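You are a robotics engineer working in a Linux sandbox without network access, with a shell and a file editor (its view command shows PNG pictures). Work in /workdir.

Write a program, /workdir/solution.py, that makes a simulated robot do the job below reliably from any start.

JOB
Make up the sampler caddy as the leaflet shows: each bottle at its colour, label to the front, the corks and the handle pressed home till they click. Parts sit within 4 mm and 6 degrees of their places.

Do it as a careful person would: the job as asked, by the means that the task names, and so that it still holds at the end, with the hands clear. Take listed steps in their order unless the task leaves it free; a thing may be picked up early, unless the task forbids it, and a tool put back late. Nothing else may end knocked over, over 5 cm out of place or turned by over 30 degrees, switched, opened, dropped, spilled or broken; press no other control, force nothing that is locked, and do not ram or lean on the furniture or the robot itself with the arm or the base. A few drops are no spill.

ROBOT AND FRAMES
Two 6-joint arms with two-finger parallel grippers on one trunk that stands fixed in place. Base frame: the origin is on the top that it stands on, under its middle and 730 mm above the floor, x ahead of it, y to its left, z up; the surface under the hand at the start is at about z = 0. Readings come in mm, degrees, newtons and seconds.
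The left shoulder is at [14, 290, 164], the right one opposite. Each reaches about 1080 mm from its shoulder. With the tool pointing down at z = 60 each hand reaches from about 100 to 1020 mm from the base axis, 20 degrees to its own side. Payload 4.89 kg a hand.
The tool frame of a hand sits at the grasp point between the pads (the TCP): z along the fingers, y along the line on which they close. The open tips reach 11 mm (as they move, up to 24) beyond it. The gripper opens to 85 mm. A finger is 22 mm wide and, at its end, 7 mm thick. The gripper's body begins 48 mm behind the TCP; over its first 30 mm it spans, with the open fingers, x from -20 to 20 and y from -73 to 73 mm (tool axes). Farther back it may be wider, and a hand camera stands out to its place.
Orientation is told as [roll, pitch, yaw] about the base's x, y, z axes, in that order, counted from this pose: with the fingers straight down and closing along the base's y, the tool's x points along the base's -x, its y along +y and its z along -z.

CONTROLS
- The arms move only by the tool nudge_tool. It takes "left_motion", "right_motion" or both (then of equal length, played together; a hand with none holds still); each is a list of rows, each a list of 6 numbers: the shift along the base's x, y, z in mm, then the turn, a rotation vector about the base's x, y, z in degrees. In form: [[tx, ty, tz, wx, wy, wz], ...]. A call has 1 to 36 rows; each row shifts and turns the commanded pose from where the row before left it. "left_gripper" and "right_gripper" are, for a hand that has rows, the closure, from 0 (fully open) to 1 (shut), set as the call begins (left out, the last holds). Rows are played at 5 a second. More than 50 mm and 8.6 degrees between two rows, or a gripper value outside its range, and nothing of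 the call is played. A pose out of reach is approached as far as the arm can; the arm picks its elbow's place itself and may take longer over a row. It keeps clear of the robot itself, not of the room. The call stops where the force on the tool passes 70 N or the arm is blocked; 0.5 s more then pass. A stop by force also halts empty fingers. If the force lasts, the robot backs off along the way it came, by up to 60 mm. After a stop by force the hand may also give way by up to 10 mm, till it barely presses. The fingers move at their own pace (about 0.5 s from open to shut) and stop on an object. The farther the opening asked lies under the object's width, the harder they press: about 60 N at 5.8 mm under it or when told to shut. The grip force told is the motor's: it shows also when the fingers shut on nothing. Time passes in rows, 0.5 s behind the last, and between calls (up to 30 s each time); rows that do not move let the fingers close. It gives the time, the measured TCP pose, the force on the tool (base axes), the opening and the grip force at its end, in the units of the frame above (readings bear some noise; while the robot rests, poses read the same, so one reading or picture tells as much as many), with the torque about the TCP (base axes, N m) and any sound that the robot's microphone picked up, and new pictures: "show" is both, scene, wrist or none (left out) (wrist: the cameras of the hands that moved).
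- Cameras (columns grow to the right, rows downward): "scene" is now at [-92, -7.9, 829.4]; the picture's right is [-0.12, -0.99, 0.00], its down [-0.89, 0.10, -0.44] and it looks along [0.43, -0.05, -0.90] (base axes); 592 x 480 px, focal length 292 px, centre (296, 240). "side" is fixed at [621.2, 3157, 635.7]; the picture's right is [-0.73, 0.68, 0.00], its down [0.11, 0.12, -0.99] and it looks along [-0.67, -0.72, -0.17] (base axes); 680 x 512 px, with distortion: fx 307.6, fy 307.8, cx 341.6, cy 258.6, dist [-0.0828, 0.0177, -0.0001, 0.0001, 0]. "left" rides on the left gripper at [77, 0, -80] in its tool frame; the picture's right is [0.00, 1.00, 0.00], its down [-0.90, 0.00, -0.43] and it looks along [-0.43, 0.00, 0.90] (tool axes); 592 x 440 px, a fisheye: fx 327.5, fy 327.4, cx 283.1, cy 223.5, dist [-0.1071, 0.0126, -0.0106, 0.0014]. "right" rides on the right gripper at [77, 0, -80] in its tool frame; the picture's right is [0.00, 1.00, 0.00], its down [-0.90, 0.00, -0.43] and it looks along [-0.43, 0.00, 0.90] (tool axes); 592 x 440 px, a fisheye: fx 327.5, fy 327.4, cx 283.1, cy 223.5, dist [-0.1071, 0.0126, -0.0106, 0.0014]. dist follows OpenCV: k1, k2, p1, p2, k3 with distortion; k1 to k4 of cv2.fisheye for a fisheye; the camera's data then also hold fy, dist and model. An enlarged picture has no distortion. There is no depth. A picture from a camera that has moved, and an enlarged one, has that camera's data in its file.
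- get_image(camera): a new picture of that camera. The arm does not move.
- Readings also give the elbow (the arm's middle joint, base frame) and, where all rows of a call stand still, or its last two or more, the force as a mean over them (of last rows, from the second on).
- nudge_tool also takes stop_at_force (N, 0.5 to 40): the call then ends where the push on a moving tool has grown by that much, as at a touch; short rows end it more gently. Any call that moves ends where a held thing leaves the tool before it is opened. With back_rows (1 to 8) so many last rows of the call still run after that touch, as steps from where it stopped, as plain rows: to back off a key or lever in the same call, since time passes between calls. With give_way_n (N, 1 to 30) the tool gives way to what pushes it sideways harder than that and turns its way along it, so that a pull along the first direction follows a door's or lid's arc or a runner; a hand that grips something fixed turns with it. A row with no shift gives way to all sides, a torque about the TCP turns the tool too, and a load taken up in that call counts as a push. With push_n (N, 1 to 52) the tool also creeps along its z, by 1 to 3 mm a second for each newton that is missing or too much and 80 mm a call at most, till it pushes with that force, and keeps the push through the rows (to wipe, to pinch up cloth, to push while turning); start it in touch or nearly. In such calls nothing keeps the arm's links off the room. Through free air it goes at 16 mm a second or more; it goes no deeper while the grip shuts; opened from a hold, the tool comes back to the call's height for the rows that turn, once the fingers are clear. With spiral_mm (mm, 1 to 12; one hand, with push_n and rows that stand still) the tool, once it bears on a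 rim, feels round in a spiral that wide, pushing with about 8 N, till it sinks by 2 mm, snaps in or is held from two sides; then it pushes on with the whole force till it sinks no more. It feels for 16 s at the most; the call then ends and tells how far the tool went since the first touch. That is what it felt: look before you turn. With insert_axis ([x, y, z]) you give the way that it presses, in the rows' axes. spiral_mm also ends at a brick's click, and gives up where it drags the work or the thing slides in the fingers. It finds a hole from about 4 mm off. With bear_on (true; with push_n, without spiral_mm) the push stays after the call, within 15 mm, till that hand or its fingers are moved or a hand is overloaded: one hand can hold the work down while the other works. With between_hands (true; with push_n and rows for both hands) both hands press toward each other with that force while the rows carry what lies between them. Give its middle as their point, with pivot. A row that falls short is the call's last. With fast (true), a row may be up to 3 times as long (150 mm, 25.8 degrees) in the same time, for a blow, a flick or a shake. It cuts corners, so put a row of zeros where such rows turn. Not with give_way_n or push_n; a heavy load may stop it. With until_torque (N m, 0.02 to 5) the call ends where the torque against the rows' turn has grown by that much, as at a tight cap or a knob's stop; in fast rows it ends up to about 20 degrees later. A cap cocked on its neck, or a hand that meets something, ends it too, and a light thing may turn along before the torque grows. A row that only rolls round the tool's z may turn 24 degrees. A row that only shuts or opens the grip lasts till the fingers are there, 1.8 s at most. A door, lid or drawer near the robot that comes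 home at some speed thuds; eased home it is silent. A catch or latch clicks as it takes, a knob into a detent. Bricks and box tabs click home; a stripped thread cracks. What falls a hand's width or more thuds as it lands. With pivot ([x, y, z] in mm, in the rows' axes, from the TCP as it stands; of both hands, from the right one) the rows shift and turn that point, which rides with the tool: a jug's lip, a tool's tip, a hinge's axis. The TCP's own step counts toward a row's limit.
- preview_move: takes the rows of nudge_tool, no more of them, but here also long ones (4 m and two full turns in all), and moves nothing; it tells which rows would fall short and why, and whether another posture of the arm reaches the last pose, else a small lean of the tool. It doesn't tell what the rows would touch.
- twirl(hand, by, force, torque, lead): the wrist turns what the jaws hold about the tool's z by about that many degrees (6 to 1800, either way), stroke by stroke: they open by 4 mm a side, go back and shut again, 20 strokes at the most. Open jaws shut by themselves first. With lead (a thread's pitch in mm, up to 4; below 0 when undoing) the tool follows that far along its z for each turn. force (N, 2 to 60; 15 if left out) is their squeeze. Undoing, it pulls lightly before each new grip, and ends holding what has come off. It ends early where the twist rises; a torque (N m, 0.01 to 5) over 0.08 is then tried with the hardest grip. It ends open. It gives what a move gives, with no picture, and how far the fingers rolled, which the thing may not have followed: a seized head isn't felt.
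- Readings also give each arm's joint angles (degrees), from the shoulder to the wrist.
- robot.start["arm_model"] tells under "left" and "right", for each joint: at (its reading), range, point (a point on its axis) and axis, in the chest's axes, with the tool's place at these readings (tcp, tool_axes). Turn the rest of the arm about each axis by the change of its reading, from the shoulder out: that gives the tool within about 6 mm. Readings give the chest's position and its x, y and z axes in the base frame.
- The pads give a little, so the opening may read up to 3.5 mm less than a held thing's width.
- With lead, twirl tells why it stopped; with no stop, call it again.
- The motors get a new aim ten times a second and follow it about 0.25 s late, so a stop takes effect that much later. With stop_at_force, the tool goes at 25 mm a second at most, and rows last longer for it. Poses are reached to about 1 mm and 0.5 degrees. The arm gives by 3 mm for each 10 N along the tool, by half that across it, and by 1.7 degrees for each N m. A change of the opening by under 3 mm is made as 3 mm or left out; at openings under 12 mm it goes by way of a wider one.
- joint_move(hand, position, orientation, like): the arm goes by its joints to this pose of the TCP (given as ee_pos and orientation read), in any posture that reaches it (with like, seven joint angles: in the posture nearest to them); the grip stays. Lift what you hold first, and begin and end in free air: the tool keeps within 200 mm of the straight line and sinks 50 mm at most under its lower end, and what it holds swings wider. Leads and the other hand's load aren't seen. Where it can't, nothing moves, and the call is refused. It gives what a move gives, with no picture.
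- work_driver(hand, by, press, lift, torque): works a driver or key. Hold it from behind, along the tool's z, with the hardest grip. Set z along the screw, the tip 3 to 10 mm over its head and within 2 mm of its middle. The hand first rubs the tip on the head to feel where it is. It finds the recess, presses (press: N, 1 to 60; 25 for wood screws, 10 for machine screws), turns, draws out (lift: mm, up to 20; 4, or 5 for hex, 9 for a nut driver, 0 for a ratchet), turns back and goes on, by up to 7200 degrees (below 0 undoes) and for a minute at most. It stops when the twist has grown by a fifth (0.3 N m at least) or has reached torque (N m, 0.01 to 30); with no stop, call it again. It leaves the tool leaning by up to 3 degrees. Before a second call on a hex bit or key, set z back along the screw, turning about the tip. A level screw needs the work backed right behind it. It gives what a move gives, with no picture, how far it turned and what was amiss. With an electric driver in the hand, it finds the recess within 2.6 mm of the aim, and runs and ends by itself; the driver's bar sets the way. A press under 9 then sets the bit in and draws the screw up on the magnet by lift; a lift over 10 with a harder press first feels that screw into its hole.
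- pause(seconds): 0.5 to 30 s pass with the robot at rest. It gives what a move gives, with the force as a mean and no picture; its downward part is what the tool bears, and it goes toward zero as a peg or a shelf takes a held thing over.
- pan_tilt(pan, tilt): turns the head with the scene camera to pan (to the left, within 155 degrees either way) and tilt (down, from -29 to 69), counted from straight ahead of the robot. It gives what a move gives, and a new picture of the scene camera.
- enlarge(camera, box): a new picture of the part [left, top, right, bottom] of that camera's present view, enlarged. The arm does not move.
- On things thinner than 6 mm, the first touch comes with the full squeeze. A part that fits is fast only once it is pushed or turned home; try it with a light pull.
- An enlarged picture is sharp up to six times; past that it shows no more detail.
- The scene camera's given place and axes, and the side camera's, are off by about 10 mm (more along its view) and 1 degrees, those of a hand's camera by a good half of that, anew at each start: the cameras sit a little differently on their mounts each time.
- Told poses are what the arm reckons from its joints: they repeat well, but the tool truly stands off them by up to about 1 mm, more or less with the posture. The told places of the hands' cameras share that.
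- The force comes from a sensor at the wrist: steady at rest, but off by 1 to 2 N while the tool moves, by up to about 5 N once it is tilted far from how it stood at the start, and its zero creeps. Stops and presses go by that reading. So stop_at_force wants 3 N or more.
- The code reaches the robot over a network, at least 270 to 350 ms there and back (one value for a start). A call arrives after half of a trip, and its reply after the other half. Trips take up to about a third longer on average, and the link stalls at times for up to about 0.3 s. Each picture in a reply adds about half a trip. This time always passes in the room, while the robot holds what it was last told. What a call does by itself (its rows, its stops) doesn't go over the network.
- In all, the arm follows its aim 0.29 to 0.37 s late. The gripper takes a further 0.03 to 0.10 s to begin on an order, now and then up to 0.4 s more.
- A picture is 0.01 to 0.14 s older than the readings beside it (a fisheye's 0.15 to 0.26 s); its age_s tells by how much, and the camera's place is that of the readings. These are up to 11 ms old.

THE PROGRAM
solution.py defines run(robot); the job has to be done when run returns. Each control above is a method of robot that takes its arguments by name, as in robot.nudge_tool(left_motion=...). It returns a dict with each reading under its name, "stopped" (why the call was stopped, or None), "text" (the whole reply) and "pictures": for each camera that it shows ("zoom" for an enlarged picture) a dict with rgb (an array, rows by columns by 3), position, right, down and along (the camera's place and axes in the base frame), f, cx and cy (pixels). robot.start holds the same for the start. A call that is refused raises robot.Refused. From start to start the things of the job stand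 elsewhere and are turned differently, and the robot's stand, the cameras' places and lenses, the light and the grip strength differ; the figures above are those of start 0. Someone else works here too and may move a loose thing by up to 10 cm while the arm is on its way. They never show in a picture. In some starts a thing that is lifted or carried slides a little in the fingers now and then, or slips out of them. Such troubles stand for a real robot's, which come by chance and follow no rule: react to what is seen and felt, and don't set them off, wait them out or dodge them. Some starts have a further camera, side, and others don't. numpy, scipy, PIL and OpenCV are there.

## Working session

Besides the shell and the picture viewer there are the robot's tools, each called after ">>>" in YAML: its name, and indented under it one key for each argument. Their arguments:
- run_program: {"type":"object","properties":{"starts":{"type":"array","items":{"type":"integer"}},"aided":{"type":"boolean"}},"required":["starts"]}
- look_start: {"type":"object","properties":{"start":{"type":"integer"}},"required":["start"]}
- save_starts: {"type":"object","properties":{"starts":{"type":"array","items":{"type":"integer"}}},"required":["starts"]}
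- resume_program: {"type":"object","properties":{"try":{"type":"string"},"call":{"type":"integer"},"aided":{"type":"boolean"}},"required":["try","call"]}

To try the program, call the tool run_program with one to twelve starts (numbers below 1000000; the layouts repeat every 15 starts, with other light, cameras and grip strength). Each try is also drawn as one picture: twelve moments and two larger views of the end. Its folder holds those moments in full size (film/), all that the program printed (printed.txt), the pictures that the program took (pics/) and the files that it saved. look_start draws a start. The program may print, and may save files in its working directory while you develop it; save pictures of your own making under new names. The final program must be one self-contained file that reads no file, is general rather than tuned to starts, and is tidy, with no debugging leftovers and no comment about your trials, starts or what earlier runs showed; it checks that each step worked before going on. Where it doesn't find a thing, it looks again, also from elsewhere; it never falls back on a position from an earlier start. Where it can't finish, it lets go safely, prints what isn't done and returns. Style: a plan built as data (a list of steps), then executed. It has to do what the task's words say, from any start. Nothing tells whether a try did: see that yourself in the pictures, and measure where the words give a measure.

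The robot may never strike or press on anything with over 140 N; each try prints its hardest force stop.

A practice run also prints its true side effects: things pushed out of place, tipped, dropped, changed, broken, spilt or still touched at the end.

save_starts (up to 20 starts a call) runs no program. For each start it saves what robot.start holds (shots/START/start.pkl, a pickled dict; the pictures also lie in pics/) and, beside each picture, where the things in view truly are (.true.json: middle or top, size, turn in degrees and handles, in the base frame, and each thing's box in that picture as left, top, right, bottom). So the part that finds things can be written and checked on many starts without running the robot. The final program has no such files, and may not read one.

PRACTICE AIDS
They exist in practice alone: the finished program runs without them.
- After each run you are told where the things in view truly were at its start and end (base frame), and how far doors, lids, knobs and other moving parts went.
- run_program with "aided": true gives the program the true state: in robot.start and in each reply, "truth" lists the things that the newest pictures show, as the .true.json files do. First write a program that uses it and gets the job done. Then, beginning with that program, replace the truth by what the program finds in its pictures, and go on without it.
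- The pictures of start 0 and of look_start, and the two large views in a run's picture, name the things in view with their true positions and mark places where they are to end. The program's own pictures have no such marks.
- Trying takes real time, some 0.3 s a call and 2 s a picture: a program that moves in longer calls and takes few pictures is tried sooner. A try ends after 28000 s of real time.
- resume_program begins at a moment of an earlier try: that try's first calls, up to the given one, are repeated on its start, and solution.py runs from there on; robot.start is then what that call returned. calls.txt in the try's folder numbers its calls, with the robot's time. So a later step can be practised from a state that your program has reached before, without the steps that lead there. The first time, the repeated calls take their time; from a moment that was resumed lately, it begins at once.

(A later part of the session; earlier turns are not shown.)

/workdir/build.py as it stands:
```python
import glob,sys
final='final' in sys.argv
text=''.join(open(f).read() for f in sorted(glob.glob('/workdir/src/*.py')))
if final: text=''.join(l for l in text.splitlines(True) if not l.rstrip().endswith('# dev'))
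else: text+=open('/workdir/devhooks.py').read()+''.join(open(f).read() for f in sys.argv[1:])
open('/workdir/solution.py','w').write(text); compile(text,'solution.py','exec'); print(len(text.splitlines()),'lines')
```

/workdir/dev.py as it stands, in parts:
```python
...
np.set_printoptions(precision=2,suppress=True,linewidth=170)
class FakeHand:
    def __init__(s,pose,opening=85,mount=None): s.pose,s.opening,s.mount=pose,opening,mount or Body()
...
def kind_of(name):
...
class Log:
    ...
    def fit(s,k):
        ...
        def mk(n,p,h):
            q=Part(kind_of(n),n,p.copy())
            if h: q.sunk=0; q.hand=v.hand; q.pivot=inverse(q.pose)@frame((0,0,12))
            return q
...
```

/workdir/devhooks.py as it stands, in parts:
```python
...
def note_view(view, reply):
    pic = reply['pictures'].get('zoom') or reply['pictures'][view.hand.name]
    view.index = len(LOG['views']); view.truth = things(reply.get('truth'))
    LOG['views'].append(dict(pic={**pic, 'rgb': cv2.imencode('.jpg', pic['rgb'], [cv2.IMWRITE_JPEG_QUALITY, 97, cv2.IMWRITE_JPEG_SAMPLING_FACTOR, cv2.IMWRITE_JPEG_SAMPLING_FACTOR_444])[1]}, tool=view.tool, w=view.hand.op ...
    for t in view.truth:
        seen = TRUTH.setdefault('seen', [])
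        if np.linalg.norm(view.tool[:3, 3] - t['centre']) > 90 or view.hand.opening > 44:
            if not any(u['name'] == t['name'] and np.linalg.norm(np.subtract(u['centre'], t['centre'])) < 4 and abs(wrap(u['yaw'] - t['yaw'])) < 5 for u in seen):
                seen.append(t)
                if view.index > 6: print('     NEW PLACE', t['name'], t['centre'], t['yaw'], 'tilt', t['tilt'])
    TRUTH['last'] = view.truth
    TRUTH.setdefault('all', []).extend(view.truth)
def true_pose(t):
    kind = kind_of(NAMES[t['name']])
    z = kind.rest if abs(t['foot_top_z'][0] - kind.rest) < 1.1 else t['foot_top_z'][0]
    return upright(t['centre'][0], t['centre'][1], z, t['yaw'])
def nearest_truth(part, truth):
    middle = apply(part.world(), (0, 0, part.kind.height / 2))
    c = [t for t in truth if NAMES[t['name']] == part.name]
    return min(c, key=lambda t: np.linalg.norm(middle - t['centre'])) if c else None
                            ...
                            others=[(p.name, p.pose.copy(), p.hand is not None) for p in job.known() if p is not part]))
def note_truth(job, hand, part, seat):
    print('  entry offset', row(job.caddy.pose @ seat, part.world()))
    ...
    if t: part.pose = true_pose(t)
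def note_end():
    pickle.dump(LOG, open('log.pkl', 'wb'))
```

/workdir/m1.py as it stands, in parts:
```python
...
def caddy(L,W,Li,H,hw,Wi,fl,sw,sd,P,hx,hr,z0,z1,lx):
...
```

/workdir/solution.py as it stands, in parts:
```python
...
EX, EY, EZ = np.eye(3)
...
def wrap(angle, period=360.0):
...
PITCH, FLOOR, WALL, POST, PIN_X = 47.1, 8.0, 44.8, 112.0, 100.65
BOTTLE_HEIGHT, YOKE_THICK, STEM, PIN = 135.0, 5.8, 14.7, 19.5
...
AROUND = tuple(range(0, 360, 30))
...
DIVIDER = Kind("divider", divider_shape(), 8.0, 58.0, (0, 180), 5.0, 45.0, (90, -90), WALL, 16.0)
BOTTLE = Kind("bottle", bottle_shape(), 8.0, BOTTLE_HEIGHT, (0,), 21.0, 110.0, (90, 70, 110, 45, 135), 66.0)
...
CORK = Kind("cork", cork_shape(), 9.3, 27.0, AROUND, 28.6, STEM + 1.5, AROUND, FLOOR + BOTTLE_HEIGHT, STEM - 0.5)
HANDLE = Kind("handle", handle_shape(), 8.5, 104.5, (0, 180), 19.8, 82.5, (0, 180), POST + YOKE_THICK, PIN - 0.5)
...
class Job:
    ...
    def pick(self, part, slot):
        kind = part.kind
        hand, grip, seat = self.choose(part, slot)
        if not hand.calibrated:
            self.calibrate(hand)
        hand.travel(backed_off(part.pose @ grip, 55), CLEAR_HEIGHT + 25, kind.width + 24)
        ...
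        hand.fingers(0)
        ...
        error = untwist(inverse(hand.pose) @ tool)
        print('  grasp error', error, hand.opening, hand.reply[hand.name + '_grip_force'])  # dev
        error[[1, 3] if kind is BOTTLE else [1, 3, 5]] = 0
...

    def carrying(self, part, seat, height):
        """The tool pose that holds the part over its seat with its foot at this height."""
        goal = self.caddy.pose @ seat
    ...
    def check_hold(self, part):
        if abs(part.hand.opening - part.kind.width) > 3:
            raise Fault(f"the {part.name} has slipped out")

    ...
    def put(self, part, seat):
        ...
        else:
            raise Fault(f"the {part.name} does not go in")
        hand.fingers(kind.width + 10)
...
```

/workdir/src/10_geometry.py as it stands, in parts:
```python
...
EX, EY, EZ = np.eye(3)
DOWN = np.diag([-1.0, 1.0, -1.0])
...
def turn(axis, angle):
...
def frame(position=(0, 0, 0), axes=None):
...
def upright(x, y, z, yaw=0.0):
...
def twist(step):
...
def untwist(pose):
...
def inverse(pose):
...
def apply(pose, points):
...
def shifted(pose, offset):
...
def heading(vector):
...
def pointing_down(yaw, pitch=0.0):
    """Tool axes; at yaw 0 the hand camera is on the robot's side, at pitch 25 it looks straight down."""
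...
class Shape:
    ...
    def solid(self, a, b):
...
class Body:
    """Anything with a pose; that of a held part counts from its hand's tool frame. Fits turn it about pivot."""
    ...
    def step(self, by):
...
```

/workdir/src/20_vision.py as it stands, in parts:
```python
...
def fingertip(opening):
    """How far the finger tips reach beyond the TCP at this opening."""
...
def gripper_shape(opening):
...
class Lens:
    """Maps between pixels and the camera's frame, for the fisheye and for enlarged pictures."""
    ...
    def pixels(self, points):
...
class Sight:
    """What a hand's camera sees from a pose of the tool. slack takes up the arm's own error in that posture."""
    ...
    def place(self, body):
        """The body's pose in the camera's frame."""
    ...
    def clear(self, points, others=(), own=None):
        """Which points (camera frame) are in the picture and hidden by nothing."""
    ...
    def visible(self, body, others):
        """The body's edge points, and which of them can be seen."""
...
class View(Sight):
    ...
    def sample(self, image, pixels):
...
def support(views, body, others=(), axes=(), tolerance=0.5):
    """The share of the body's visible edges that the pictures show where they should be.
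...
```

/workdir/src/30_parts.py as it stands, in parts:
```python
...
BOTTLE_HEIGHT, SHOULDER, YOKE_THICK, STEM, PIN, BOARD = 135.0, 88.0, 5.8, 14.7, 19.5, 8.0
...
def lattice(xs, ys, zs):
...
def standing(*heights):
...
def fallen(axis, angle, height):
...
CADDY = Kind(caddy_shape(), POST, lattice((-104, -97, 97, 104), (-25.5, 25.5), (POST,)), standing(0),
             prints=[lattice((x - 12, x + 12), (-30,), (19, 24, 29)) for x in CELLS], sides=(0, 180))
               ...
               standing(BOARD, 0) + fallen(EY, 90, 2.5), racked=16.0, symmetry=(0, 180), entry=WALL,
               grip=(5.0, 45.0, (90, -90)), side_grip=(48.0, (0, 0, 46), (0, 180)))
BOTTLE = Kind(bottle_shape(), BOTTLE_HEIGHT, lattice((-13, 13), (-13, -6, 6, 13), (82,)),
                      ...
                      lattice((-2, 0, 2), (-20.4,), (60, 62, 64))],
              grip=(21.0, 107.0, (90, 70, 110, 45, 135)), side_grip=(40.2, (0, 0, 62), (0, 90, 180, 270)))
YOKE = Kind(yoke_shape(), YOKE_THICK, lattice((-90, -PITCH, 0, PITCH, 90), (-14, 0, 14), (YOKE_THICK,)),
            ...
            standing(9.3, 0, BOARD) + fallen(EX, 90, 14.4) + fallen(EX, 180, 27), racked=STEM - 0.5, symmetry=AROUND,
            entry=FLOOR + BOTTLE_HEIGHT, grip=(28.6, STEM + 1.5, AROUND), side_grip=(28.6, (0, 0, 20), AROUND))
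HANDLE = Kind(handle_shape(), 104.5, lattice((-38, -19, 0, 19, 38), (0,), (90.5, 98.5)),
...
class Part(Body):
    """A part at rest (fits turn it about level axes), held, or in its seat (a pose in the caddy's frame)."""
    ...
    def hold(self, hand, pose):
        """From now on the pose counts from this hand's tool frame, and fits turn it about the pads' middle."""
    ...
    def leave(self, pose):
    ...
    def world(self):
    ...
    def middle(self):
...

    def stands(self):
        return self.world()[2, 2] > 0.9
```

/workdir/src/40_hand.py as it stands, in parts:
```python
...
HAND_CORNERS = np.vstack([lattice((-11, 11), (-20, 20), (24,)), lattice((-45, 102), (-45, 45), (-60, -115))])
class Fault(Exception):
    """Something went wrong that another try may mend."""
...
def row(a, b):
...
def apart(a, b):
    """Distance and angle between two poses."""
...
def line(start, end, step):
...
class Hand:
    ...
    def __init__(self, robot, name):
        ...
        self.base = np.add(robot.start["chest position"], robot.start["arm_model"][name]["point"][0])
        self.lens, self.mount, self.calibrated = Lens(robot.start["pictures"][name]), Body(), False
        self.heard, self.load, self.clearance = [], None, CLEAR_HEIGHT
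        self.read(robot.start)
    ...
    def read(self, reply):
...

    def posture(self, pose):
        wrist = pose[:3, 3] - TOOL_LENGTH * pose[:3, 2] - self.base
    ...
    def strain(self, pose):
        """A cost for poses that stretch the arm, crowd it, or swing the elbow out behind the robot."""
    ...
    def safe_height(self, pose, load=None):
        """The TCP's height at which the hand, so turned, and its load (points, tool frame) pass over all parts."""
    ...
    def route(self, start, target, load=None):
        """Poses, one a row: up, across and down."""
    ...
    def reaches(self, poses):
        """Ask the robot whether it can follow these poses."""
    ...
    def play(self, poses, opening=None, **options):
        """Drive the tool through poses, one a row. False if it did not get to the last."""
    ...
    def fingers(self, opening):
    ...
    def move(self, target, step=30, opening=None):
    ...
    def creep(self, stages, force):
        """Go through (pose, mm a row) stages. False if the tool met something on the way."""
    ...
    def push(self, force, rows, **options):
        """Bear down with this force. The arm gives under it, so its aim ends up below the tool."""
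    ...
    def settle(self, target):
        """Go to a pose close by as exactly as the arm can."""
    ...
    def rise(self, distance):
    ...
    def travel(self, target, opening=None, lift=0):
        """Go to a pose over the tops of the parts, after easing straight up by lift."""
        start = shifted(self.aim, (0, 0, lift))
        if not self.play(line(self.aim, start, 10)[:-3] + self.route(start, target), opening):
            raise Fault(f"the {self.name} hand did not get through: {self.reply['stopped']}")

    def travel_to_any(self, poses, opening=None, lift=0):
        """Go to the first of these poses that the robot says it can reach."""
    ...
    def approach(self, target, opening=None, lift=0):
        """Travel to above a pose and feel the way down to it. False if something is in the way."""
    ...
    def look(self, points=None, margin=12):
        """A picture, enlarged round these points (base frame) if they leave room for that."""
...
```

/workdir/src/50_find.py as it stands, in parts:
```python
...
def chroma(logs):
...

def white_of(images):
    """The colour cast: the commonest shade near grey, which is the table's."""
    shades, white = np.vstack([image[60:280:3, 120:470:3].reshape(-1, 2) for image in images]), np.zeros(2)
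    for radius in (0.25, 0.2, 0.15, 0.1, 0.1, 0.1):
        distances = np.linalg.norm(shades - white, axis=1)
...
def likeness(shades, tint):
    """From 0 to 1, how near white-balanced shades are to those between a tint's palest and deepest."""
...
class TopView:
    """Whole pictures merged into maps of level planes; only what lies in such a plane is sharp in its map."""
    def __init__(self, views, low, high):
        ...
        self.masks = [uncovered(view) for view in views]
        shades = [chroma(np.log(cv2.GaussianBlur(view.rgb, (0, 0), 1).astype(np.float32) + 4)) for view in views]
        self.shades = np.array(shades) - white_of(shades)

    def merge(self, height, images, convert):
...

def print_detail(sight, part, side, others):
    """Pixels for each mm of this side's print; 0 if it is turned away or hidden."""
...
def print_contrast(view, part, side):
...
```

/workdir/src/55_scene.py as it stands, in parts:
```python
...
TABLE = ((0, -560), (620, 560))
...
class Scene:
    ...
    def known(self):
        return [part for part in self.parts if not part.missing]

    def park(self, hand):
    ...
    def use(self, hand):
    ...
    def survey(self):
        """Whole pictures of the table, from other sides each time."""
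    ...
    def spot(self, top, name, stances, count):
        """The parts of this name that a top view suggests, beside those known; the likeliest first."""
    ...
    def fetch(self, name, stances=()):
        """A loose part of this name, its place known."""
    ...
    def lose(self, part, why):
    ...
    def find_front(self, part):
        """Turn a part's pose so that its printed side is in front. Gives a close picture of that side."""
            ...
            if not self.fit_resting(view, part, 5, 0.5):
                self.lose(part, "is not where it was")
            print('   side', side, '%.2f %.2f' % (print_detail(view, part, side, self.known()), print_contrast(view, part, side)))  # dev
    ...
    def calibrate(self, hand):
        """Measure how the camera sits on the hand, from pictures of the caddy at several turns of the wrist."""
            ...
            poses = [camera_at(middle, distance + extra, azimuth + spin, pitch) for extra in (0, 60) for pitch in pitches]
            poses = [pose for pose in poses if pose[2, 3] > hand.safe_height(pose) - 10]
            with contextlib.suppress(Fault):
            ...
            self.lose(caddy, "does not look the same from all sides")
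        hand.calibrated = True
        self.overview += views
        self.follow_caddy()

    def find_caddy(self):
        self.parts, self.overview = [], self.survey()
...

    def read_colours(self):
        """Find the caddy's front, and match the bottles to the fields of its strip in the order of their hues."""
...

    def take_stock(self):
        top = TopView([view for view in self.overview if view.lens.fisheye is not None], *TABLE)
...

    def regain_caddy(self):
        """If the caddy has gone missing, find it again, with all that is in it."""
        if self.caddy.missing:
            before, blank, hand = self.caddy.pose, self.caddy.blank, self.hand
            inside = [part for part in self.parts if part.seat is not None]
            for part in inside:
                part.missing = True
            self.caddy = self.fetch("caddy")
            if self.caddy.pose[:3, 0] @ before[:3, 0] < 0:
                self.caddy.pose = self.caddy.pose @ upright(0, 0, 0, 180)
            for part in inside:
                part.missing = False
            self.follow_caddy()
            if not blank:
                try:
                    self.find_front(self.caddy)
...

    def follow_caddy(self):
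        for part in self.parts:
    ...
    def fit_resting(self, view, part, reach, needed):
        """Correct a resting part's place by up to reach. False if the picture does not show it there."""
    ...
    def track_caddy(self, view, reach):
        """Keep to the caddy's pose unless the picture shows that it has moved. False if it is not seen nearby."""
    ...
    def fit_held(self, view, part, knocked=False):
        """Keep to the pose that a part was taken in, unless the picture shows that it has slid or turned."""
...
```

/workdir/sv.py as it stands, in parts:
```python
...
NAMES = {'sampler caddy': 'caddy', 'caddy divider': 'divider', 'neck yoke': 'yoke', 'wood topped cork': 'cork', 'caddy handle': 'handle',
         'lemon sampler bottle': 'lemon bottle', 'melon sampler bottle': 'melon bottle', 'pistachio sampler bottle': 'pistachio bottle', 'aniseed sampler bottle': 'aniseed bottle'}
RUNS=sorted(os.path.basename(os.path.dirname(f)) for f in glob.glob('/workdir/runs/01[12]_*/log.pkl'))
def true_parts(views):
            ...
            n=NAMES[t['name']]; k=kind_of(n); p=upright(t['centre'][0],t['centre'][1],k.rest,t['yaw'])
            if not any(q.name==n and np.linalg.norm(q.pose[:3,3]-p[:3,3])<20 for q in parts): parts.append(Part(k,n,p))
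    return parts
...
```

```bash
cd /workdir && python3 - <<'EOF'
p='/workdir/src/50_find.py'; s=open(p).read()
s=s.replace('''def white_of(images):
    """The colour cast: the commonest shade near grey, which is the table's."""
    shades, white = np.vstack([image[60:280:3, 120:470:3].reshape(-1, 2) for image in images]), np.zeros(2)
''','''def shades_of(view):
    return chroma(np.log(cv2.GaussianBlur(view.rgb, (0, 0), 1).astype(np.float32) + 4))


def white_of(views):
    """A camera's colour cast: the commonest shade near grey, which is the table's."""
    shades, white = np.vstack([shades_of(view)[20:280:3, 60:530:3].reshape(-1, 2) for view in views]), np.zeros(2)
''').replace('''        shades = [chroma(np.log(cv2.GaussianBlur(view.rgb, (0, 0), 1).astype(np.float32) + 4)) for view in views]
        self.shades = np.array(shades) - white_of(shades)
''','''        self.shades = np.array([shades_of(view) for view in views]) - white_of(views)
''').replace('''def print_detail(''','''def tint_shown(view, part, others):
    """How well the picture has the part's colour where the part should be; 1 if all of that is hidden."""
    cores = apply(view.place(part), part.kind.cores)
    cores = cores[view.clear(cores, others, part)]
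    if not len(cores):
        return 1.0
    shades = view.sample(shades_of(view), view.lens.pixels(cores)) - view.hand.white
    return float(likeness(shades, KIT[part.name][2:]).mean())


def print_detail(''')
open(p,'w').write(s)
p='/workdir/src/55_scene.py'; s=open(p).read()
a=s.index("    def regain_caddy"); b=s.index("    def follow_caddy")
s=s[:a]+'''    def regain_caddy(self):
        """If the caddy has gone missing, find it again, with all that is in it."""
        if not self.caddy.missing:
            return
        before, hand = self.caddy.pose, self.hand
        self.caddy = self.fetch("caddy")
        if self.caddy.pose[:3, 0] @ before[:3, 0] < 0:
            self.caddy.pose = self.caddy.pose @ upright(0, 0, 0, 180)
        self.follow_caddy()
        if self.bottle_for:
            self.find_front(self.caddy)
            self.follow_caddy()
        self.use(hand)

'''+s[b:]
s=s.replace("return [part for part in self.parts if not part.missing]","return [part for part in self.parts if not (part.missing or part.seat is not None and self.caddy.missing)]")
s=s.replace("        hand.calibrated = True\n","        hand.calibrated, hand.white = True, white_of(views)\n")
open(p,'w').write(s)
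p='/workdir/src/40_hand.py'; s=open(p).read()
s=s.replace("""        self.lens, self.mount, self.calibrated = Lens(robot.start["pictures"][name]), Body(), False
""","""        self.lens, self.mount = Lens(robot.start["pictures"][name]), Body()
        self.calibrated, self.white = False, np.zeros(2)
""")
open(p,'w').write(s)
p='/workdir/dev.py'; s=open(p).read()
s=s.replace("q=Part(kind_of(n),n,p.copy())","q=Part(n,p.copy()); q.blank=False")
s=s.replace("class FakeHand:","note_error=lambda *a:''\nclass FakeHand:")
open(p,'w').write(s)
p='/workdir/sv.py'; s=open(p).read()
s=s.replace("parts.append(Part(k,n,p))","parts.append(Part(n,p,k.stances[0]))").replace("k.rest,","k.stances[0][2,3],")
open(p,'w').write(s)
EOF
cat > src/60_job.py <<'EOF'


# ---------------------------------------------------------------- the job

CORK_SEAT, HANDLE_SEAT = FLOOR + BOTTLE_HEIGHT - STEM + 1.5, POST + YOKE_THICK - PIN + 1
PLAN = [
    ("find_caddy",), ("read_colours",), ("take_stock",),
    *[("fit", "divider", x, FLOOR) for x in (-PITCH, 0, PITCH)],
    *[("fit", "bottle", x, FLOOR) for x in CELLS],
    ("fit", "yoke", 0, POST),
    *[(action, "cork", x, CORK_SEAT) for x in CELLS for action in ("fit", "press")],
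    ("fit", "handle", 0, HANDLE_SEAT), ("press", "handle", 0, HANDLE_SEAT),
]
TRIES = 6


def backed_off(pose, distance):
    return shifted(pose, -distance * pose[:3, 2])


def grips(part):
    """The ways to take a part as it rests: (cost, the tool's pose in the part's frame, the width between the pads)."""
    kind, options = part.kind, []
    if part.stands():
        width, tips, yaws = kind.grip
        for yaw, pitch in itertools.product(yaws, (0, 15, 25, 35, -15)):
            axes, lean = pointing_down(yaw, pitch), np.sin(np.radians(pitch))
            end = turn(EZ, yaw) @ (-9 * lean, 0, tips + 11 * abs(lean))
            cost = (pitch / 22) ** 2 + (pitch < 0) * 0.5 + (kind is BOTTLE) * ((yaw - 90) / 25) ** 2
            options.append((cost, frame(end - fingertip(width) * axes[:, 2], axes)))
    else:
        width, pads, yaws = kind.side_grip
        for yaw, pitch in itertools.product(yaws, (35, 45, 55, 65, 135, -35, -45, -55, -65, -135)):
            axes = pointing_down(yaw, pitch)
            options.append((0, frame(pads - (fingertip(width) - 10) * axes[:, 2], axes)))
    ground = part.points()[:, 2].min() - 5 if part.stands() and part.pose[2, 3] > 12 else part.ground()
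    for cost, grip in options:
        tool = part.pose @ grip
        if tool[2, 2] < -0.55 and abs(tool[2, 1]) < 0.25:
            lowest = apply(tool, lattice((-11, 11), (-width / 2, width / 2), (fingertip(width),)))[:, 2].min()
            yield cost, inverse(part.pose) @ shifted(tool, (0, 0, max(0, ground + 0.8 - lowest))), width


class Job(Scene):
    """The steps of the plan. Each checks its own result and raises Fault if it has to be tried again."""

    def clash(self, tool, opening, part):
        """A cost for the hand coming too near to the table or to other parts."""
        shape = gripper_shape(opening)
        shape.solid((20, -28, -115), (102, 28, -60))
        shape.solid((-45, -45, -290), (45, 45, -110))
        points = np.vstack([other.points() for other in self.known() if other is not part])
        gap = min(shape.distance(apply(inverse(tool), points)).min(), apply(tool, HAND_CORNERS[4:])[:, 2].min() - BOARD)
        return max(0, 7 - gap) ** 2 / 3

    def seats(self, part, slot):
        return [(0, self.caddy.pose @ slot @ upright(0, 0, 0, spin)) for spin in part.kind.symmetry]

    def resting_places(self, part):
        """Poses, each with a cost, in which a part could be left on the bare table; standing is best."""
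        if part.kind is HANDLE:
            return [(0, part.home)]
        others = np.vstack([other.points()[:, :2] for other in self.known() if other is not part])
        bases = np.array([hand.base[:2] for hand in self.hands] + [(0, 0)])
        room = 40 + np.abs(part.shape.points[:, :2]).max()
        spots = [spot for spot in self.bare if spot[0] < 400 and np.linalg.norm(bases - spot, axis=1).min() > 170
                 and np.linalg.norm(others - spot, axis=1).min() > room]
        spots.sort(key=lambda spot: np.linalg.norm(spot - (240, 80)))
        stances = [(0, np.eye(4))] + [(8, stance) for stance in part.kind.stances[3:4] if part.kind is CORK]
        return [(cost, upright(*spot, 0, yaw) @ stance) for spot in spots[:12:2] for yaw in AROUND
                for cost, stance in stances]

    def ways_to(self, goals, hand, part, grip, width):
        """The goals that the hand can bring a part to with this grip, each with a cost."""
        for cost, goal in goals:
            end = goal @ grip
            cost += hand.strain(end) + hand.strain(shifted(end, (0, 0, 50))) + 8 * max(0, 0.7 + end[2, 2])
            if cost < 50 and end[2, 2] < -0.4:
                across = part.kind is CORK and (end[:3, 1] @ self.caddy.pose[:3, 1]) ** 2
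                yield cost + self.clash(end, width + 10, part) + (part.kind is CORK) - across, goal

    def choose(self, part, goals):
        """The hand, grip, width and goal that suit the arm best, and that the robot says it can reach."""
        options = []
        for hand, (cost, grip, width) in itertools.product(self.hands, list(grips(part))):
            tool = part.pose @ grip
            spin = hand.posture(tool)[5]
            cost += hand.handicap + hand.strain(tool) + hand.strain(backed_off(tool, 55))
            if cost < 50:
                cost += self.clash(tool, width + 24, part) + abs(hand.posture(hand.pose)[5] - spin) / 600
                ways = [(cost + extra + abs(hand.posture(goal @ grip)[5] - spin) / 400, hand, grip, width, goal)
                        for extra, goal in self.ways_to(goals, hand, part, grip, width)]
                options += sorted(ways, key=lambda option: option[0])[:2]
        for cost, hand, grip, width, goal in sorted(options, key=lambda option: option[0])[:24]:
            self.use(hand)
            tool, load = part.pose @ grip, apply(inverse(grip), part.shape.points)
            way = hand.route(hand.aim, backed_off(tool, 55))[::3] + [tool] * 2 + hand.route(tool, goal @ grip, load)
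            if hand.reaches(way):
                print('choose', part.name, round(cost, 2), hand.name, Rotation.from_matrix(grip[:3, :3] @ DOWN).as_euler('ZYX', degrees=True).round(), goal[:3, 3])  # dev
                return hand, grip, width, goal
        raise Fault(f"there is no way to take the {part.name}")

    def pick(self, part, goals):
        """Take a part so that it can be brought to one of the goals, and give that goal."""
        hand, grip, width, goal = self.choose(part, goals)
        if not hand.calibrated:
            self.calibrate(hand)
        opening = width + 24
        if not hand.approach(backed_off(part.pose @ grip, 55), opening):
            self.lose(part, "has something in the way")
        if not self.fit_resting(hand.look(part.points(), 20), part, 6, 0.65 if part.stands() else 0.5):
            self.lose(part, "is not where it was")
        tool = part.pose @ grip
        if not hand.creep([(backed_off(tool, 10), 5), (tool, 5 if part.stands() else 2), (tool, 5)], 6):
            if apart(hand.pose, tool)[0] > (2 if part.stands() else 8):
                hand.move(backed_off(tool, 55))
                self.lose(part, "has something in the way")
            hand.rise(1)
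        hand.fingers(0)
        if abs(hand.opening - width) > 2.5:
            hand.fingers(opening)
            hand.move(backed_off(tool, 55))
            self.lose(part, "was missed by the fingers")
        error = untwist(inverse(hand.pose) @ tool)
        print('  grasp error', error, hand.opening, hand.reply[hand.name + '_grip_force'])  # dev
        error[[1, 3] if part.kind is BOTTLE and part.stands() else [1, 3, 5]] = 0
        part.home, part.width = part.pose if part.stands() else part.home, width
        part.hold(hand, twist(error) @ inverse(grip))
        part.firm = part.pose  # dev
        hand.heard.clear()
        return goal

    def check_hold(self, part):
        if abs(part.hand.opening - part.width) > 3:
            part.leave(part.world())
            self.lose(part, "has slipped out")

    def release(self, part, pose):
        hand = part.hand
        hand.fingers(part.width + 10)
        part.leave(pose)
        hand.move(backed_off(hand.aim, 45), 20)

    def set_down(self, part):
        """Leave the held part on the table, to be looked at and taken afresh."""
        hand, grip = part.hand, inverse(part.pose)
        ways = sorted(self.ways_to(self.resting_places(part), hand, part, grip, part.width), key=lambda way: way[0])
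        goal = next((goal for _, goal in ways[:12] if hand.reaches(hand.route(hand.aim, goal @ grip))), part.home)
        print('  set down', part.name, goal[:3, 3], [round(w[0], 1) for w in ways[:3]])  # dev
        if hand.approach(shifted(goal @ grip, (0, 0, 35)), lift=25):
            self.check_hold(part)
            self.fit_held(hand.look(part.points(), 20), part)
            tool = goal @ inverse(part.pose)
            hand.creep([(shifted(tool, (0, 0, 25)), 4), (shifted(tool, (0, 0, 6)), 4), (shifted(tool, (0, 0, -8)), 1.5)], 4)
        self.check_hold(part)
        print('  down at', row(goal, part.world()), hand.force)  # dev
        self.release(part, part.world())
        part.missing = True

    def carrying(self, part, seat, height):
        """The tool pose that holds the part over its seat with its foot at this height."""
        goal = self.caddy.pose @ seat
        return shifted(goal, (0, 0, height - goal[2, 3])) @ inverse(part.pose)

    def bring(self, part, seat, lift, knocked):
        """Carry the part over the caddy, to where the camera sees both, and check on both."""
        hand = part.hand

        def worth(tool):
            seen = Sight(hand, tool, hand.lens).visible(self.caddy, self.known())[1]
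            return min(seen.sum(), 170) - 0.3 * apart(tool, above)[0] - 20 * hand.strain(tool)

        for _ in range(3):
            above = self.carrying(part, seat, hand.clearance)
            offsets = lattice((0, -40, 40), (0, -55, 55), (0,)) @ turn(EZ, heading(above[:3, 0])).T
            hand.travel_to_any(sorted((shifted(above, offset) for offset in offsets), key=worth, reverse=True), lift=lift)
            self.check_hold(part)
            view, lift = hand.look(np.vstack([self.caddy.points(), part.points()]), 15), 0
            self.fit_held(view, part, knocked)
            if self.track_caddy(view, 8):
                return
            self.caddy.missing = True
            self.regain_caddy()
        raise Fault("the caddy cannot be made out")

    def insert(self, part, seat, spiral):
        """Lower the held part into its seat. True if it comes to bear there and nowhere higher."""
        hand, kind, bottom = part.hand, part.kind, seat[2, 3]
        clear_of_post = shifted(seat, seat[:3, 3] * (-0.035 * (kind is BOTTLE), 0, 0))
        arrived = hand.approach(self.carrying(part, clear_of_post, kind.entry + 14))
        self.check_hold(part)
        cell = apply(self.caddy.pose @ upright(seat[0, 3], 0, 40), lattice((-45, 45), (-30, 30), (0,)))
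        view = hand.look(np.vstack([part.points(), cell]), 15)
        self.fit_held(view, part)
        if not arrived or kind in (DIVIDER, BOTTLE) and not self.track_caddy(view, 2):
            return False
        hand.settle(self.carrying(part, seat, kind.entry + 5))
        heights = [(kind.entry - 6, 1.5), (min(kind.entry - 7, bottom + 5), 5), (bottom - 4, 1.5)]
        hand.creep([(self.carrying(part, seat, height), step) for height, step in heights], 4.5)
        print('  depth %.1f' % (part.world()[2, 3] - bottom), hand.force)  # dev
        self.check_hold(part)
        if abs(part.world()[2, 3] - bottom) > 3:
            self.fit_held(hand.look(np.vstack([part.points(), cell]), 15), part)
        if bottom + 3 < part.world()[2, 3] < kind.entry + 1.5 and spiral:
            hand.push(8, 4, spiral_mm=spiral)
            print('  SPIRAL %.1f' % (part.world()[2, 3] - bottom), hand.force)  # dev
            if bottom + 3 < part.world()[2, 3] < kind.entry - 8:
                hand.creep([(shifted(hand.aim, (0, 0, bottom - 4 - part.world()[2, 3])), 2)], 4.5)
                print('  depth after %.1f' % (part.world()[2, 3] - bottom), hand.force)  # dev
        self.check_hold(part)
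        return abs(part.world()[2, 3] - bottom) < 3

    def put(self, part, seat):
        hand = part.hand
        for attempt, spiral in enumerate((0, 0, 0, 2.5, 0) if part.kind is HANDLE else (2.5, 2.5, 4.5)):
            self.bring(part, seat, max(5, part.kind.entry + 8 - part.world()[2, 3]) if attempt else 25, attempt > 0)
            if self.insert(part, seat, spiral):
                self.release(part, self.caddy.pose @ seat)
                return
        hand.rise(part.kind.entry + 8 - part.world()[2, 3])
        raise Fault(f"the {part.name} does not go in")

    def seat_of(self, part, slot):
        """The seat in this slot that a loose part already sits in, if any."""
        for _, goal in self.seats(part, slot):
            distance, angle = apart(part.pose, goal)
            if distance < 3 and angle < (16 if part.kind is CORK else 5):
                return inverse(self.caddy.pose) @ goal

    def fit(self, name, x, z):
        """Put a part into its slot in the caddy."""
        name, slot = self.bottle_for[x] if name == "bottle" else name, upright(x, 0, z)
        self.regain_caddy()
        part = self.fetch(name, standing(z))
        for _ in range(2):
            if not part.stands() and part.kind is not HANDLE:
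                self.pick(part, self.resting_places(part))
                self.set_down(part)
                part = self.fetch(name)
        if not part.stands() and part.kind is not HANDLE:
            raise Fault(f"the {name} does not stay upright")
        if part.blank:
            self.find_front(part)
        seat = self.seat_of(part, slot)
        if seat is None:
            seat = inverse(self.caddy.pose) @ self.pick(part, self.seats(part, slot))
            self.put(part, min((slot @ upright(0, 0, 0, spin) for spin in part.kind.symmetry),
                               key=lambda exact: apart(exact, seat)[1]))
            seat = inverse(self.caddy.pose) @ part.pose
            part.clicked = "snap" in " ".join(self.hand.heard)
            view = self.hand.look(self.caddy.points(), 15)
            print('  tint %.2f' % tint_shown(view, part, self.known()))  # dev
            if max(tint_shown(view, part, self.known()) / 0.25, support([view], part, self.known()) / 0.5) < 1:
                self.lose(part, "is not seen in its seat")
            part.seat = seat
            self.caddy.missing = not self.track_caddy(view, 3)
        part.seat = seat
        for hand in self.hands:
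            hand.clearance = max(hand.clearance, z + part.kind.height + 15)

    def press(self, name, x, z):
        """Push a seated part home with the shut fingers, harder each time, till it clicks."""
        self.regain_caddy()
        part = next(part for part in self.parts if part.name == name and part.seat is not None and not part.clicked
                    or part.seat is not None and apart(part.seat, upright(x, 0, z))[0] < 1)
        hand = self.hand
        if part.clicked:
            return
        top = apply(part.pose, (0, 0, part.kind.height + fingertip(0)))
        yaw = heading(-hand.pose[:3, 0])
        hand.travel_to_any([frame(top + 14 * EZ, pointing_down(yaw + change)) for change in (0, 90, -90, 180)], 0)
        tool = frame(top, hand.aim[:3, :3])
        hand.heard.clear()
        touched = not hand.creep([(shifted(tool, (0, 0, 5)), 4), (shifted(tool, (0, 0, -6)), 2)], 4)
        print('  touch %.1f' % (hand.pose[2, 3] - top[2]), hand.heard)  # dev
        for force in (22, 38, 52, 52) if touched else ():
            if "snap" not in " ".join(hand.heard):
                hand.push(force, 4)
                print('  push', force, '%.1f' % (hand.pose[2, 3] - top[2]), hand.heard)  # dev
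        hand.move(shifted(tool, (0, 0, 20)), 10)
        part.clicked = "snap" in " ".join(hand.heard)
        if not part.clicked:
            self.caddy.missing = True
            raise Fault(f"the {name} did not click")

    def empty_hand(self):
        part = self.hand and self.hand.load
        if part:
            self.hand.fingers(0)
            with contextlib.suppress(Fault):
                self.check_hold(part)
            if not part.missing:
                self.set_down(part)

    def perform(self, step):
        for _ in range(TRIES):
            try:
                self.empty_hand()
                getattr(self, step[0])(*step[1:])
                return True
            except (Fault, self.robot.Refused) as fault:
                print(f"{describe(step)}: {fault}")
        return False

    def withdraw(self):
        """Let go of what is still held, as low as it gets, and take the hands away."""
        for hand in self.hands:
            with contextlib.suppress(Fault, self.robot.Refused):
                if hand.load:
                    self.use(hand)
                    self.empty_hand()
            with contextlib.suppress(Fault, self.robot.Refused):
                if hand.load:
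                    hand.creep([(shifted(hand.aim, (0, 0, -hand.load.points()[:, 2].min() - 8)), 4)], 4)
                    self.release(hand.load, hand.load.world())
                if hand is self.hand:
                    self.park(hand)


def describe(step):
    return step[0].replace("_", " ") + (f" the {step[1]} at {step[2]:.0f} mm" if step[1:] else "")


def run(robot):
    job = Job(robot)
    note_job(job)  # dev
    done = len(list(itertools.takewhile(job.perform, PLAN)))
    job.withdraw()
    print("Not done: " + "; ".join(map(describe, PLAN[done:])) if PLAN[done:] else "The caddy is made up.")
EOF
cat > t1.py <<'EOF'
from sv import *
Q={}
for r in RUNS:
    L=Log(r); n=7 if r[:3]>='012' else 6
    w=white_of([L.view(i) for i in range(n,n+4)]); w0=white_of([L.view(i) for i in range(n)])
    print(r,w,w0-w)
    for k,f in enumerate(L.fits):
        if f['tag']=='placed' and L.log['views'][f['view']]['hand']=='left':
            v,p,o=L.fit(k); v.hand.white=w; p.pose=f['before']
            Q.setdefault(p.name,[]).append((tint_shown(v,p,o),support([v],p,o)))
for k in Q: print(k,len(Q[k]),np.percentile(Q[k],[0,10,50],axis=0).T.ravel())
EOF
python3 t1.py
```

```text
011_start1 [-0.03 -0.04] [0. 0.]Traceback (most recent call last):
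  File "/workdir/t1.py", line 9, in <module>
    v,p,o=L.fit(k); v.hand.white=w; p.pose=f['before']
                                           ~^^^^^^^^^^
KeyError: 'before'
```

```bash
cd /workdir && sed -i 's/^for r in RUNS:/for r in RUNS[6:]:/; s/    print(r,w,w0-w)/    print(w0-w,end="")/' t1.py && python3 t1.py; sed -i 's/^    def stands(self):/    def ground(self):\n        """The height of what it rests on."""\n        return self.pose[2, 3] if self.stands() else self.points()[:, 2].min()\n\n    def stands(self):/' src/30_parts.py
```

```text
[ 0. -0.][-0. -0.][0. 0.][0. 0.][0.   0.01][0.01 0.01][0.   0.01][0. 0.][0. 0.][0.   0.01][0.01 0.01]divider 32 [0.96 0.98 1.   0.39 0.48 0.61]
lemon bottle 11 [0.38 0.44 0.73 0.23 0.26 0.36]
pistachio bottle 10 [0.37 0.42 0.54 0.28 0.3  0.36]
aniseed bottle 9 [0.24 0.62 0.78 0.2  0.21 0.34]
yoke 9 [0.45 0.54 0.8  0.36 0.47 0.68]
cork 33 [0.53 0.91 0.99 0.26 0.33 0.56]
melon bottle 8 [0.25 0.38 0.65 0.28 0.29 0.32]
handle 8 [0.87 0.92 0.97 0.34 0.54 0.76]
```

```bash
cd /workdir && python3 - <<'EOF'
def sub(p,pairs):
    s=open(p).read()
    for a,b in pairs:
        assert s.count(a)==1,(p,a,s.count(a)); s=s.replace(a,b)
    open(p,'w').write(s)
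def cut(p,a,b,new):
    s=open(p).read(); i=s.index(a); j=s.index(b,i); open(p,'w').write(s[:i]+new+s[j:])
open('/workdir/ed.py','w').write('''def sub(p,*pairs):
    p='/workdir/'+p; s=open(p).read()
    for a,b in pairs:
        assert s.count(a)==1,(p,a,s.count(a)); s=s.replace(a,b)
    open(p,'w').write(s)
def cut(p,a,b,new):
    p='/workdir/'+p; s=open(p).read(); i=s.index(a); j=s.index(b,i) if b else len(s); open(p,'w').write(s[:i]+new+s[j:])
''')
sub('src/30_parts.py',[('''        """The height of what it rests on."""
        return self.pose[2, 3] if self.stands() else''','''        """How low the fingers may go beside it."""
        return min(self.pose[2, 3], BOARD) if self.stands() else'''),
 ("side_grip=(48.0, (0, 0, 46), (0, 180))","side_grip=(48.0, (0, 0, 46), (0,))"),
 ("side_grip=(40.2, (0, 0, 62), (0, 90, 180, 270))","side_grip=(40.2, (0, 0, 62), (0,))"),
 ("side_grip=(28.6, (0, 0, 20), AROUND)","side_grip=(28.6, (0, 0, 20), (0,))")])
sub('src/40_hand.py',[('''        start = shifted(self.aim, (0, 0, lift))
        if not self.play(line(self.aim, start, 10)[:-3] + self.route(start, target), opening):
''','''        if opening is not None and opening > self.opening + 3 and self.aim[2, 3] < self.safe_height(self.aim) - 15:
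            self.travel(shifted(self.aim, (0, 0, self.safe_height(self.aim) - self.aim[2, 3])))
        start = shifted(self.aim, (0, 0, lift))
        if not self.play(line(self.aim, start, 10)[:-3] + self.route(start, target), opening):
''')])
sub('src/55_scene.py',[("hand.safe_height(pose) - 10]","hand.safe_height(pose) - 25]")])
p='src/60_job.py'
sub(p,[('''        for yaw, pitch in itertools.product(yaws, (35, 45, 55, 65, 135, -35, -45, -55, -65, -135)):
            axes = pointing_down(yaw, pitch)
            options.append((0, frame(pads - (fingertip(width) - 10) * axes[:, 2], axes)))
    ground = part.points()[:, 2].min() - 5 if part.stands() and part.pose[2, 3] > 12 else part.ground()
''','''        pitches = (35, 45, 55, 65, 135, -35, -45, -55, -65, -135)
        for spin, yaw, pitch in itertools.product(kind.sides or kind.symmetry, yaws, pitches):
            axes = pointing_down(yaw, pitch)
            options.append((0, upright(0, 0, 0, spin) @ frame(pads - (fingertip(width) - 10) * axes[:, 2], axes)))
'''),("        if tool[2, 2] < -0.55 and abs(tool[2, 1]) < 0.25:","        if awkwardness(tool) < np.inf:"),
("yield cost, inverse(part.pose) @ shifted(tool, (0, 0, max(0, ground + 0.8 - lowest))), width",
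 "raised = shifted(tool, (0, 0, max(0, part.ground() + 0.8 - lowest)))\n            yield cost + awkwardness(tool), inverse(part.pose) @ raised, width"),
('def grips(part):','''def awkwardness(tool):
    """A cost for a tool that leans far; its fingers have to close about level."""
    return 10 * max(0, 0.75 + tool[2, 2]) if tool[2, 2] < -0.4 and abs(tool[2, 1]) < 0.25 else np.inf


def grips(part):'''),
("points = np.vstack([other.points() for other in self.known() if other is not part])","points = np.vstack([other.points() for other in self.parts if other is not part])"),
("for other in self.known() if other is not part])\n        bases","for other in self.parts if other is not part])\n        bases"),
('''        stances = [(0, np.eye(4))] + [(8, stance) for stance in part.kind.stances[3:4] if part.kind is CORK]
''','''        stances = [(0, np.eye(4))]
        if part.kind is CORK:
            stances += [(8, fallen(EX, 90, 14.4)[0] @ upright(0, 0, 0, spin)) for spin in AROUND]
'''),
('''            cost += hand.strain(end) + hand.strain(shifted(end, (0, 0, 50))) + 8 * max(0, 0.7 + end[2, 2])
            if cost < 50 and end[2, 2] < -0.4:
                across = part.kind is CORK and (end[:3, 1] @ self.caddy.pose[:3, 1]) ** 2
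                yield cost + self.clash(end, width + 10, part) + (part.kind is CORK) - across, goal
''','''            cost += awkwardness(end) + (part.kind is CORK) * (end[:3, 1] @ self.caddy.pose[:3, 0]) ** 2
            if cost < 50:
                cost += hand.strain(end) + hand.strain(shifted(end, (0, 0, 50)))
            if cost < 50:
                yield cost + self.clash(end, width + 10, part), goal
'''),
("    note_job(job)  # dev\n",""),
])
cut(p,"    def put(self","    def empty_hand",'''    def put(self, part, seat):
        """Seat the held part, let go, and look whether it has stayed."""
        hand, entry = part.hand, part.kind.entry
        for attempt, spiral in enumerate((0, 0, 0, 2.5, 0) if part.kind is HANDLE else (2.5, 2.5, 4.5)):
            self.bring(part, seat, max(5, entry + 8 - part.world()[2, 3]) if attempt else 25, attempt > 0)
            if self.insert(part, seat, spiral):
                break
        else:
            hand.rise(entry + 8 - part.world()[2, 3])
            raise Fault(f"the {part.name} does not go in")
        self.release(part, self.caddy.pose @ seat)
        part.seat, part.clicked = seat, hand.heard_click()
        view = hand.look(self.caddy.points(), 15)
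        self.caddy.missing = not self.track_caddy(view, 3)
        print('  tint %.2f' % tint_shown(view, part, self.known()))  # dev
        if tint_shown(view, part, self.known()) < 0.12:
            part.seat = None
            self.lose(part, "is not seen in its seat")

    def nearest_seat(self, pose, part, slot):
        seats = [slot @ upright(0, 0, 0, spin) for spin in part.kind.symmetry]
        return min(seats, key=lambda seat: apart(pose, self.caddy.pose @ seat)[1])

    def stand_up(self, part):
        """Set a fallen part upright on the table; one that lies on its head takes two turns."""
        for _ in range(3):
            self.pick(part, self.resting_places(part))
            self.set_down(part)
            part = self.fetch(part.name)
            if part.stands():
                return part
        raise Fault(f"the {part.name} does not stay upright")

    def fit(self, name, x, z):
        """Put a part into its slot in the caddy, unless it has dropped right into it."""
        name, slot = self.bottle_for[x] if name == "bottle" else name, upright(x, 0, z)
        self.regain_caddy()
        part = self.fetch(name, standing(z))
        if not part.stands() and part.kind is not HANDLE:
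            part = self.stand_up(part)
        if part.blank:
            self.find_front(part)
        seat = self.nearest_seat(part.pose, part, slot)
        distance, angle = apart(part.pose, self.caddy.pose @ seat)
        if distance < 3 and angle < (16 if part.kind is CORK else 5):
            part.seat = seat
        else:
            goals = [(0, self.caddy.pose @ slot @ upright(0, 0, 0, spin)) for spin in part.kind.symmetry]
            self.put(part, self.nearest_seat(self.pick(part, goals), part, slot))
        for hand in self.hands:
            hand.clearance = max(hand.clearance, z + part.kind.height + 15)

    def press(self, name, x, z):
        """Push a seated part home with the shut fingers, harder each time, till it clicks."""
        part = next(part for part in self.parts if part.seat is not None and np.allclose(part.seat[:3, 3], (x, 0, z)))
        if part.clicked:
            return
        self.regain_caddy()
        hand, top = self.hand, apply(part.pose, (0, 0, part.kind.height + fingertip(0)))
        yaws = heading(-hand.pose[:3, 0]) + np.array([0, 90, -90, 180])
        hand.travel_to_any([frame(top + 14 * EZ, pointing_down(yaw)) for yaw in yaws], 0)
        tool = frame(top, hand.aim[:3, :3])
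        hand.heard.clear()
        touched = not hand.creep([(shifted(tool, (0, 0, 5)), 4), (shifted(tool, (0, 0, -6)), 2)], 4)
        print('  touch %.1f' % (hand.pose[2, 3] - top[2]), hand.heard)  # dev
        for force in (22, 38, 52, 52):
            if touched and not hand.heard_click():
                hand.push(force, 4)
                print('  push', force, '%.1f' % (hand.pose[2, 3] - top[2]), hand.heard)  # dev
        hand.move(shifted(tool, (0, 0, 20)), 10)
        part.clicked = hand.heard_click()
        if not part.clicked:
            self.caddy.missing = True
            raise Fault(f"the {name} did not click")

''')
cut(p,"    def seats(self","    def resting_places","")
sub('src/40_hand.py',[("    def posture(self","""    def heard_click(self):
        return any("snap" in sound or "click" in sound for sound in self.heard)

    def posture(self""")])
cut('devhooks.py',"def true_pose","def nearest_truth","")
cut('devhooks.py',"def note_truth","def note_end",'''def note_error(part, views):
    t = nearest_truth(part, [t for v in views for t in v.truth])
    return '' if t is None else 'vs truth %s' % (part.middle() - t['centre'])
''')
open('devhooks.py','a').write('''_run = run
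def run(robot):
    try: _run(robot)
    finally: note_end()
''')
sub('devhooks.py',[("if view.index > 6: print","if view.index > 6 and not (abs(t['centre'][1] + 60) < 170 and t['tilt'] < 3 and NAMES[t['name']] != 'caddy'): print")])
EOF
python3 build.py && python3 -m pyflakes solution.py 2>/dev/null; python3 -c "import ast;ast.parse(open('/workdir/solution.py').read())"; cat > f3.py <<'EOF'
from sv import *
import time
class S(Scene):
    def __init__(s): s.parts=[]; s.caddy=None; s.refuted=[]
import builtins
for r in (sys.argv[1:] or RUNS[6:]):
    L,views,parts=survey(r); s=S(); t0=time.time(); P=builtins.print; builtins.print=lambda *a:None
    s.overview=views+[L.view(i,views[0].mount) for i in range(7,11)]
    s.parts=s.spot(TopView(survey(r,False)[1],*TABLE),'caddy',CADDY.stances,1); s.caddy=s.parts[0]
    e=np.linalg.norm(s.caddy.pose[:2,3]-[p for p in parts if p.name=='caddy'][0].pose[:2,3])
    s.caddy.pose=[p for p in parts if p.name=='caddy'][0].pose
    s.take_stock(); builtins.print=P
    out=' '.join('%s %.1f'%(p.name[:3],min(np.linalg.norm(p.pose[:2,3]-q.pose[:2,3]) for q in parts if q.name==p.name)) for p in s.parts[1:])
    print(r[9:],'%.0fs'%(time.time()-t0),len(s.parts),'caddy %.1f'%e,out,'bare',len(s.bare))
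    o=''
    for p in s.parts:
        if p.kind.sides:
            q=[q for q in parts if q.name==p.name][0]; k0=round(wrap(heading(q.pose[:,0])-heading(p.pose[:,0]))/90)*90
            o+=' |'
            for side in p.kind.sides:
                d,v=max(((print_detail(v,p,side+k0,s.known()),v) for v in s.overview),key=lambda x:x[0])
                o+=' %02d'%(100*print_contrast(v,p,side+k0)) if d>.2 else ' --'
    print('      ',o)
EOF
python3 f3.py
```

```text
1672 lines
16 10s 14 caddy 2.1 yok 0.5 han 0.7 lem 0.3 pis 0.5 ani 0.2 mel 1.1 cor 0.7 cor 0.6 cor 0.6 cor 1.0 div 0.6 div 0.8 div 0.7 bare 111
        | 46 00 | 45 02 -- -- | 74 01 04 -- | 75 03 -- -- | 57 03 -- --
17 11s 14 caddy 2.7 yok 0.5 han 1.3 lem 1.4 pis 1.5 ani 0.8 mel 1.4 cor 0.7 cor 1.0 cor 1.0 cor 0.7 div 1.1 div 0.8 div 0.9 bare 128
        | 34 03 | 47 05 -- -- | 56 -- 01 00 | -- -- 03 01 | 22 03 -- --
18 10s 14 caddy 11.1 yok 0.2 han 0.3 lem 1.4 pis 1.0 ani 1.9 mel 2.3 cor 1.3 cor 0.6 cor 0.5 cor 1.1 div 0.5 div 1.2 div 893.7 bare 163
        | 47 02 | 10 02 09 -- | 84 01 06 -- | 10 04 02 -- | -- 07 02 --
19 10s 14 caddy 12.7 yok 2.0 han 1.9 lem 2.1 pis 1.9 ani 2.6 mel 2.4 cor 1.3 cor 1.0 cor 2.0 cor 2.2 div 0.9 div 1.8 div 2.4 bare 167
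        | 41 -- | 08 01 -- -- | 59 02 -- -- | 15 01 -- -- | 15 -- -- --
21 9s 14 caddy 2.7 yok 1.1 han 0.4 lem 0.7 pis 1.0 ani 0.4 mel 0.7 cor 0.3 cor 0.5 cor 0.8 cor 0.8 div 0.1 div 0.2 div 0.3 bare 124
        | -- 00 | -- 02 01 -- | -- 00 01 -- | -- 15 00 -- | 50 -- -- 09
23 9s 14 caddy 5.6 yok 0.4 han 0.3 lem 1.4 pis 0.4 ani 0.7 mel 1.1 cor 1.3 cor 0.8 cor 0.7 cor 0.8 div 1.0 div 0.6 div 0.0 bare 112
        | -- 04 | -- 02 01 -- | -- 00 01 -- | -- 01 10 -- | -- 05 03 --
24 9s 14 caddy 5.8 yok 0.6 han 0.1 lem 0.5 pis 1.4 ani 0.8 mel 0.9 cor 1.0 cor 0.3 cor 0.7 cor 1.0 div 0.3 div 0.6 div 0.7 bare 150
        | 42 02 | 25 10 05 -- | -- 01 16 03 | 17 03 04 -- | 16 07 04 --
25 9s 14 caddy 5.7 yok 1.0 han 0.7 lem 1.6 pis 1.4 ani 0.3 mel 1.9 cor 1.0 cor 0.5 cor 0.4 cor 0.9 div 1.1 div 0.8 div 0.7 bare 171
        | 44 01 | 27 01 -- -- | 34 00 01 -- | 17 13 -- -- | 29 01 06 --
26 10s 14 caddy 10.6 yok 0.8 han 1.1 lem 0.6 pis 0.8 ani 0.7 mel 1.4 cor 0.5 cor 1.0 cor 1.3 cor 0.8 div 1.0 div 1.2 div 0.9 bare 162
        | 44 02 | 51 02 -- 01 | 76 03 -- 00 | 72 02 -- -- | -- 06 -- --
28 9s 14 caddy 9.3 yok 0.2 han 0.6 lem 0.4 pis 0.7 ani 0.9 mel 0.8 cor 0.8 cor 0.4 cor 0.4 cor 0.4 div 1.5 div 1.2 div 0.6 bare 177
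        | 42 01 | 36 00 -- -- | 82 01 -- -- | 40 06 -- -- | -- -- -- --
29 9s 14 caddy 5.0 yok 0.7 han 0.2 lem 1.1 pis 1.6 ani 0.9 mel 1.3 cor 0.2 cor 0.3 cor 0.9 cor 0.4 div 0.4 div 0.6 div 0.9 bare 167
        | -- 03 | 29 00 -- -- | 67 03 00 -- | 39 02 -- -- | 26 04 04 --
```

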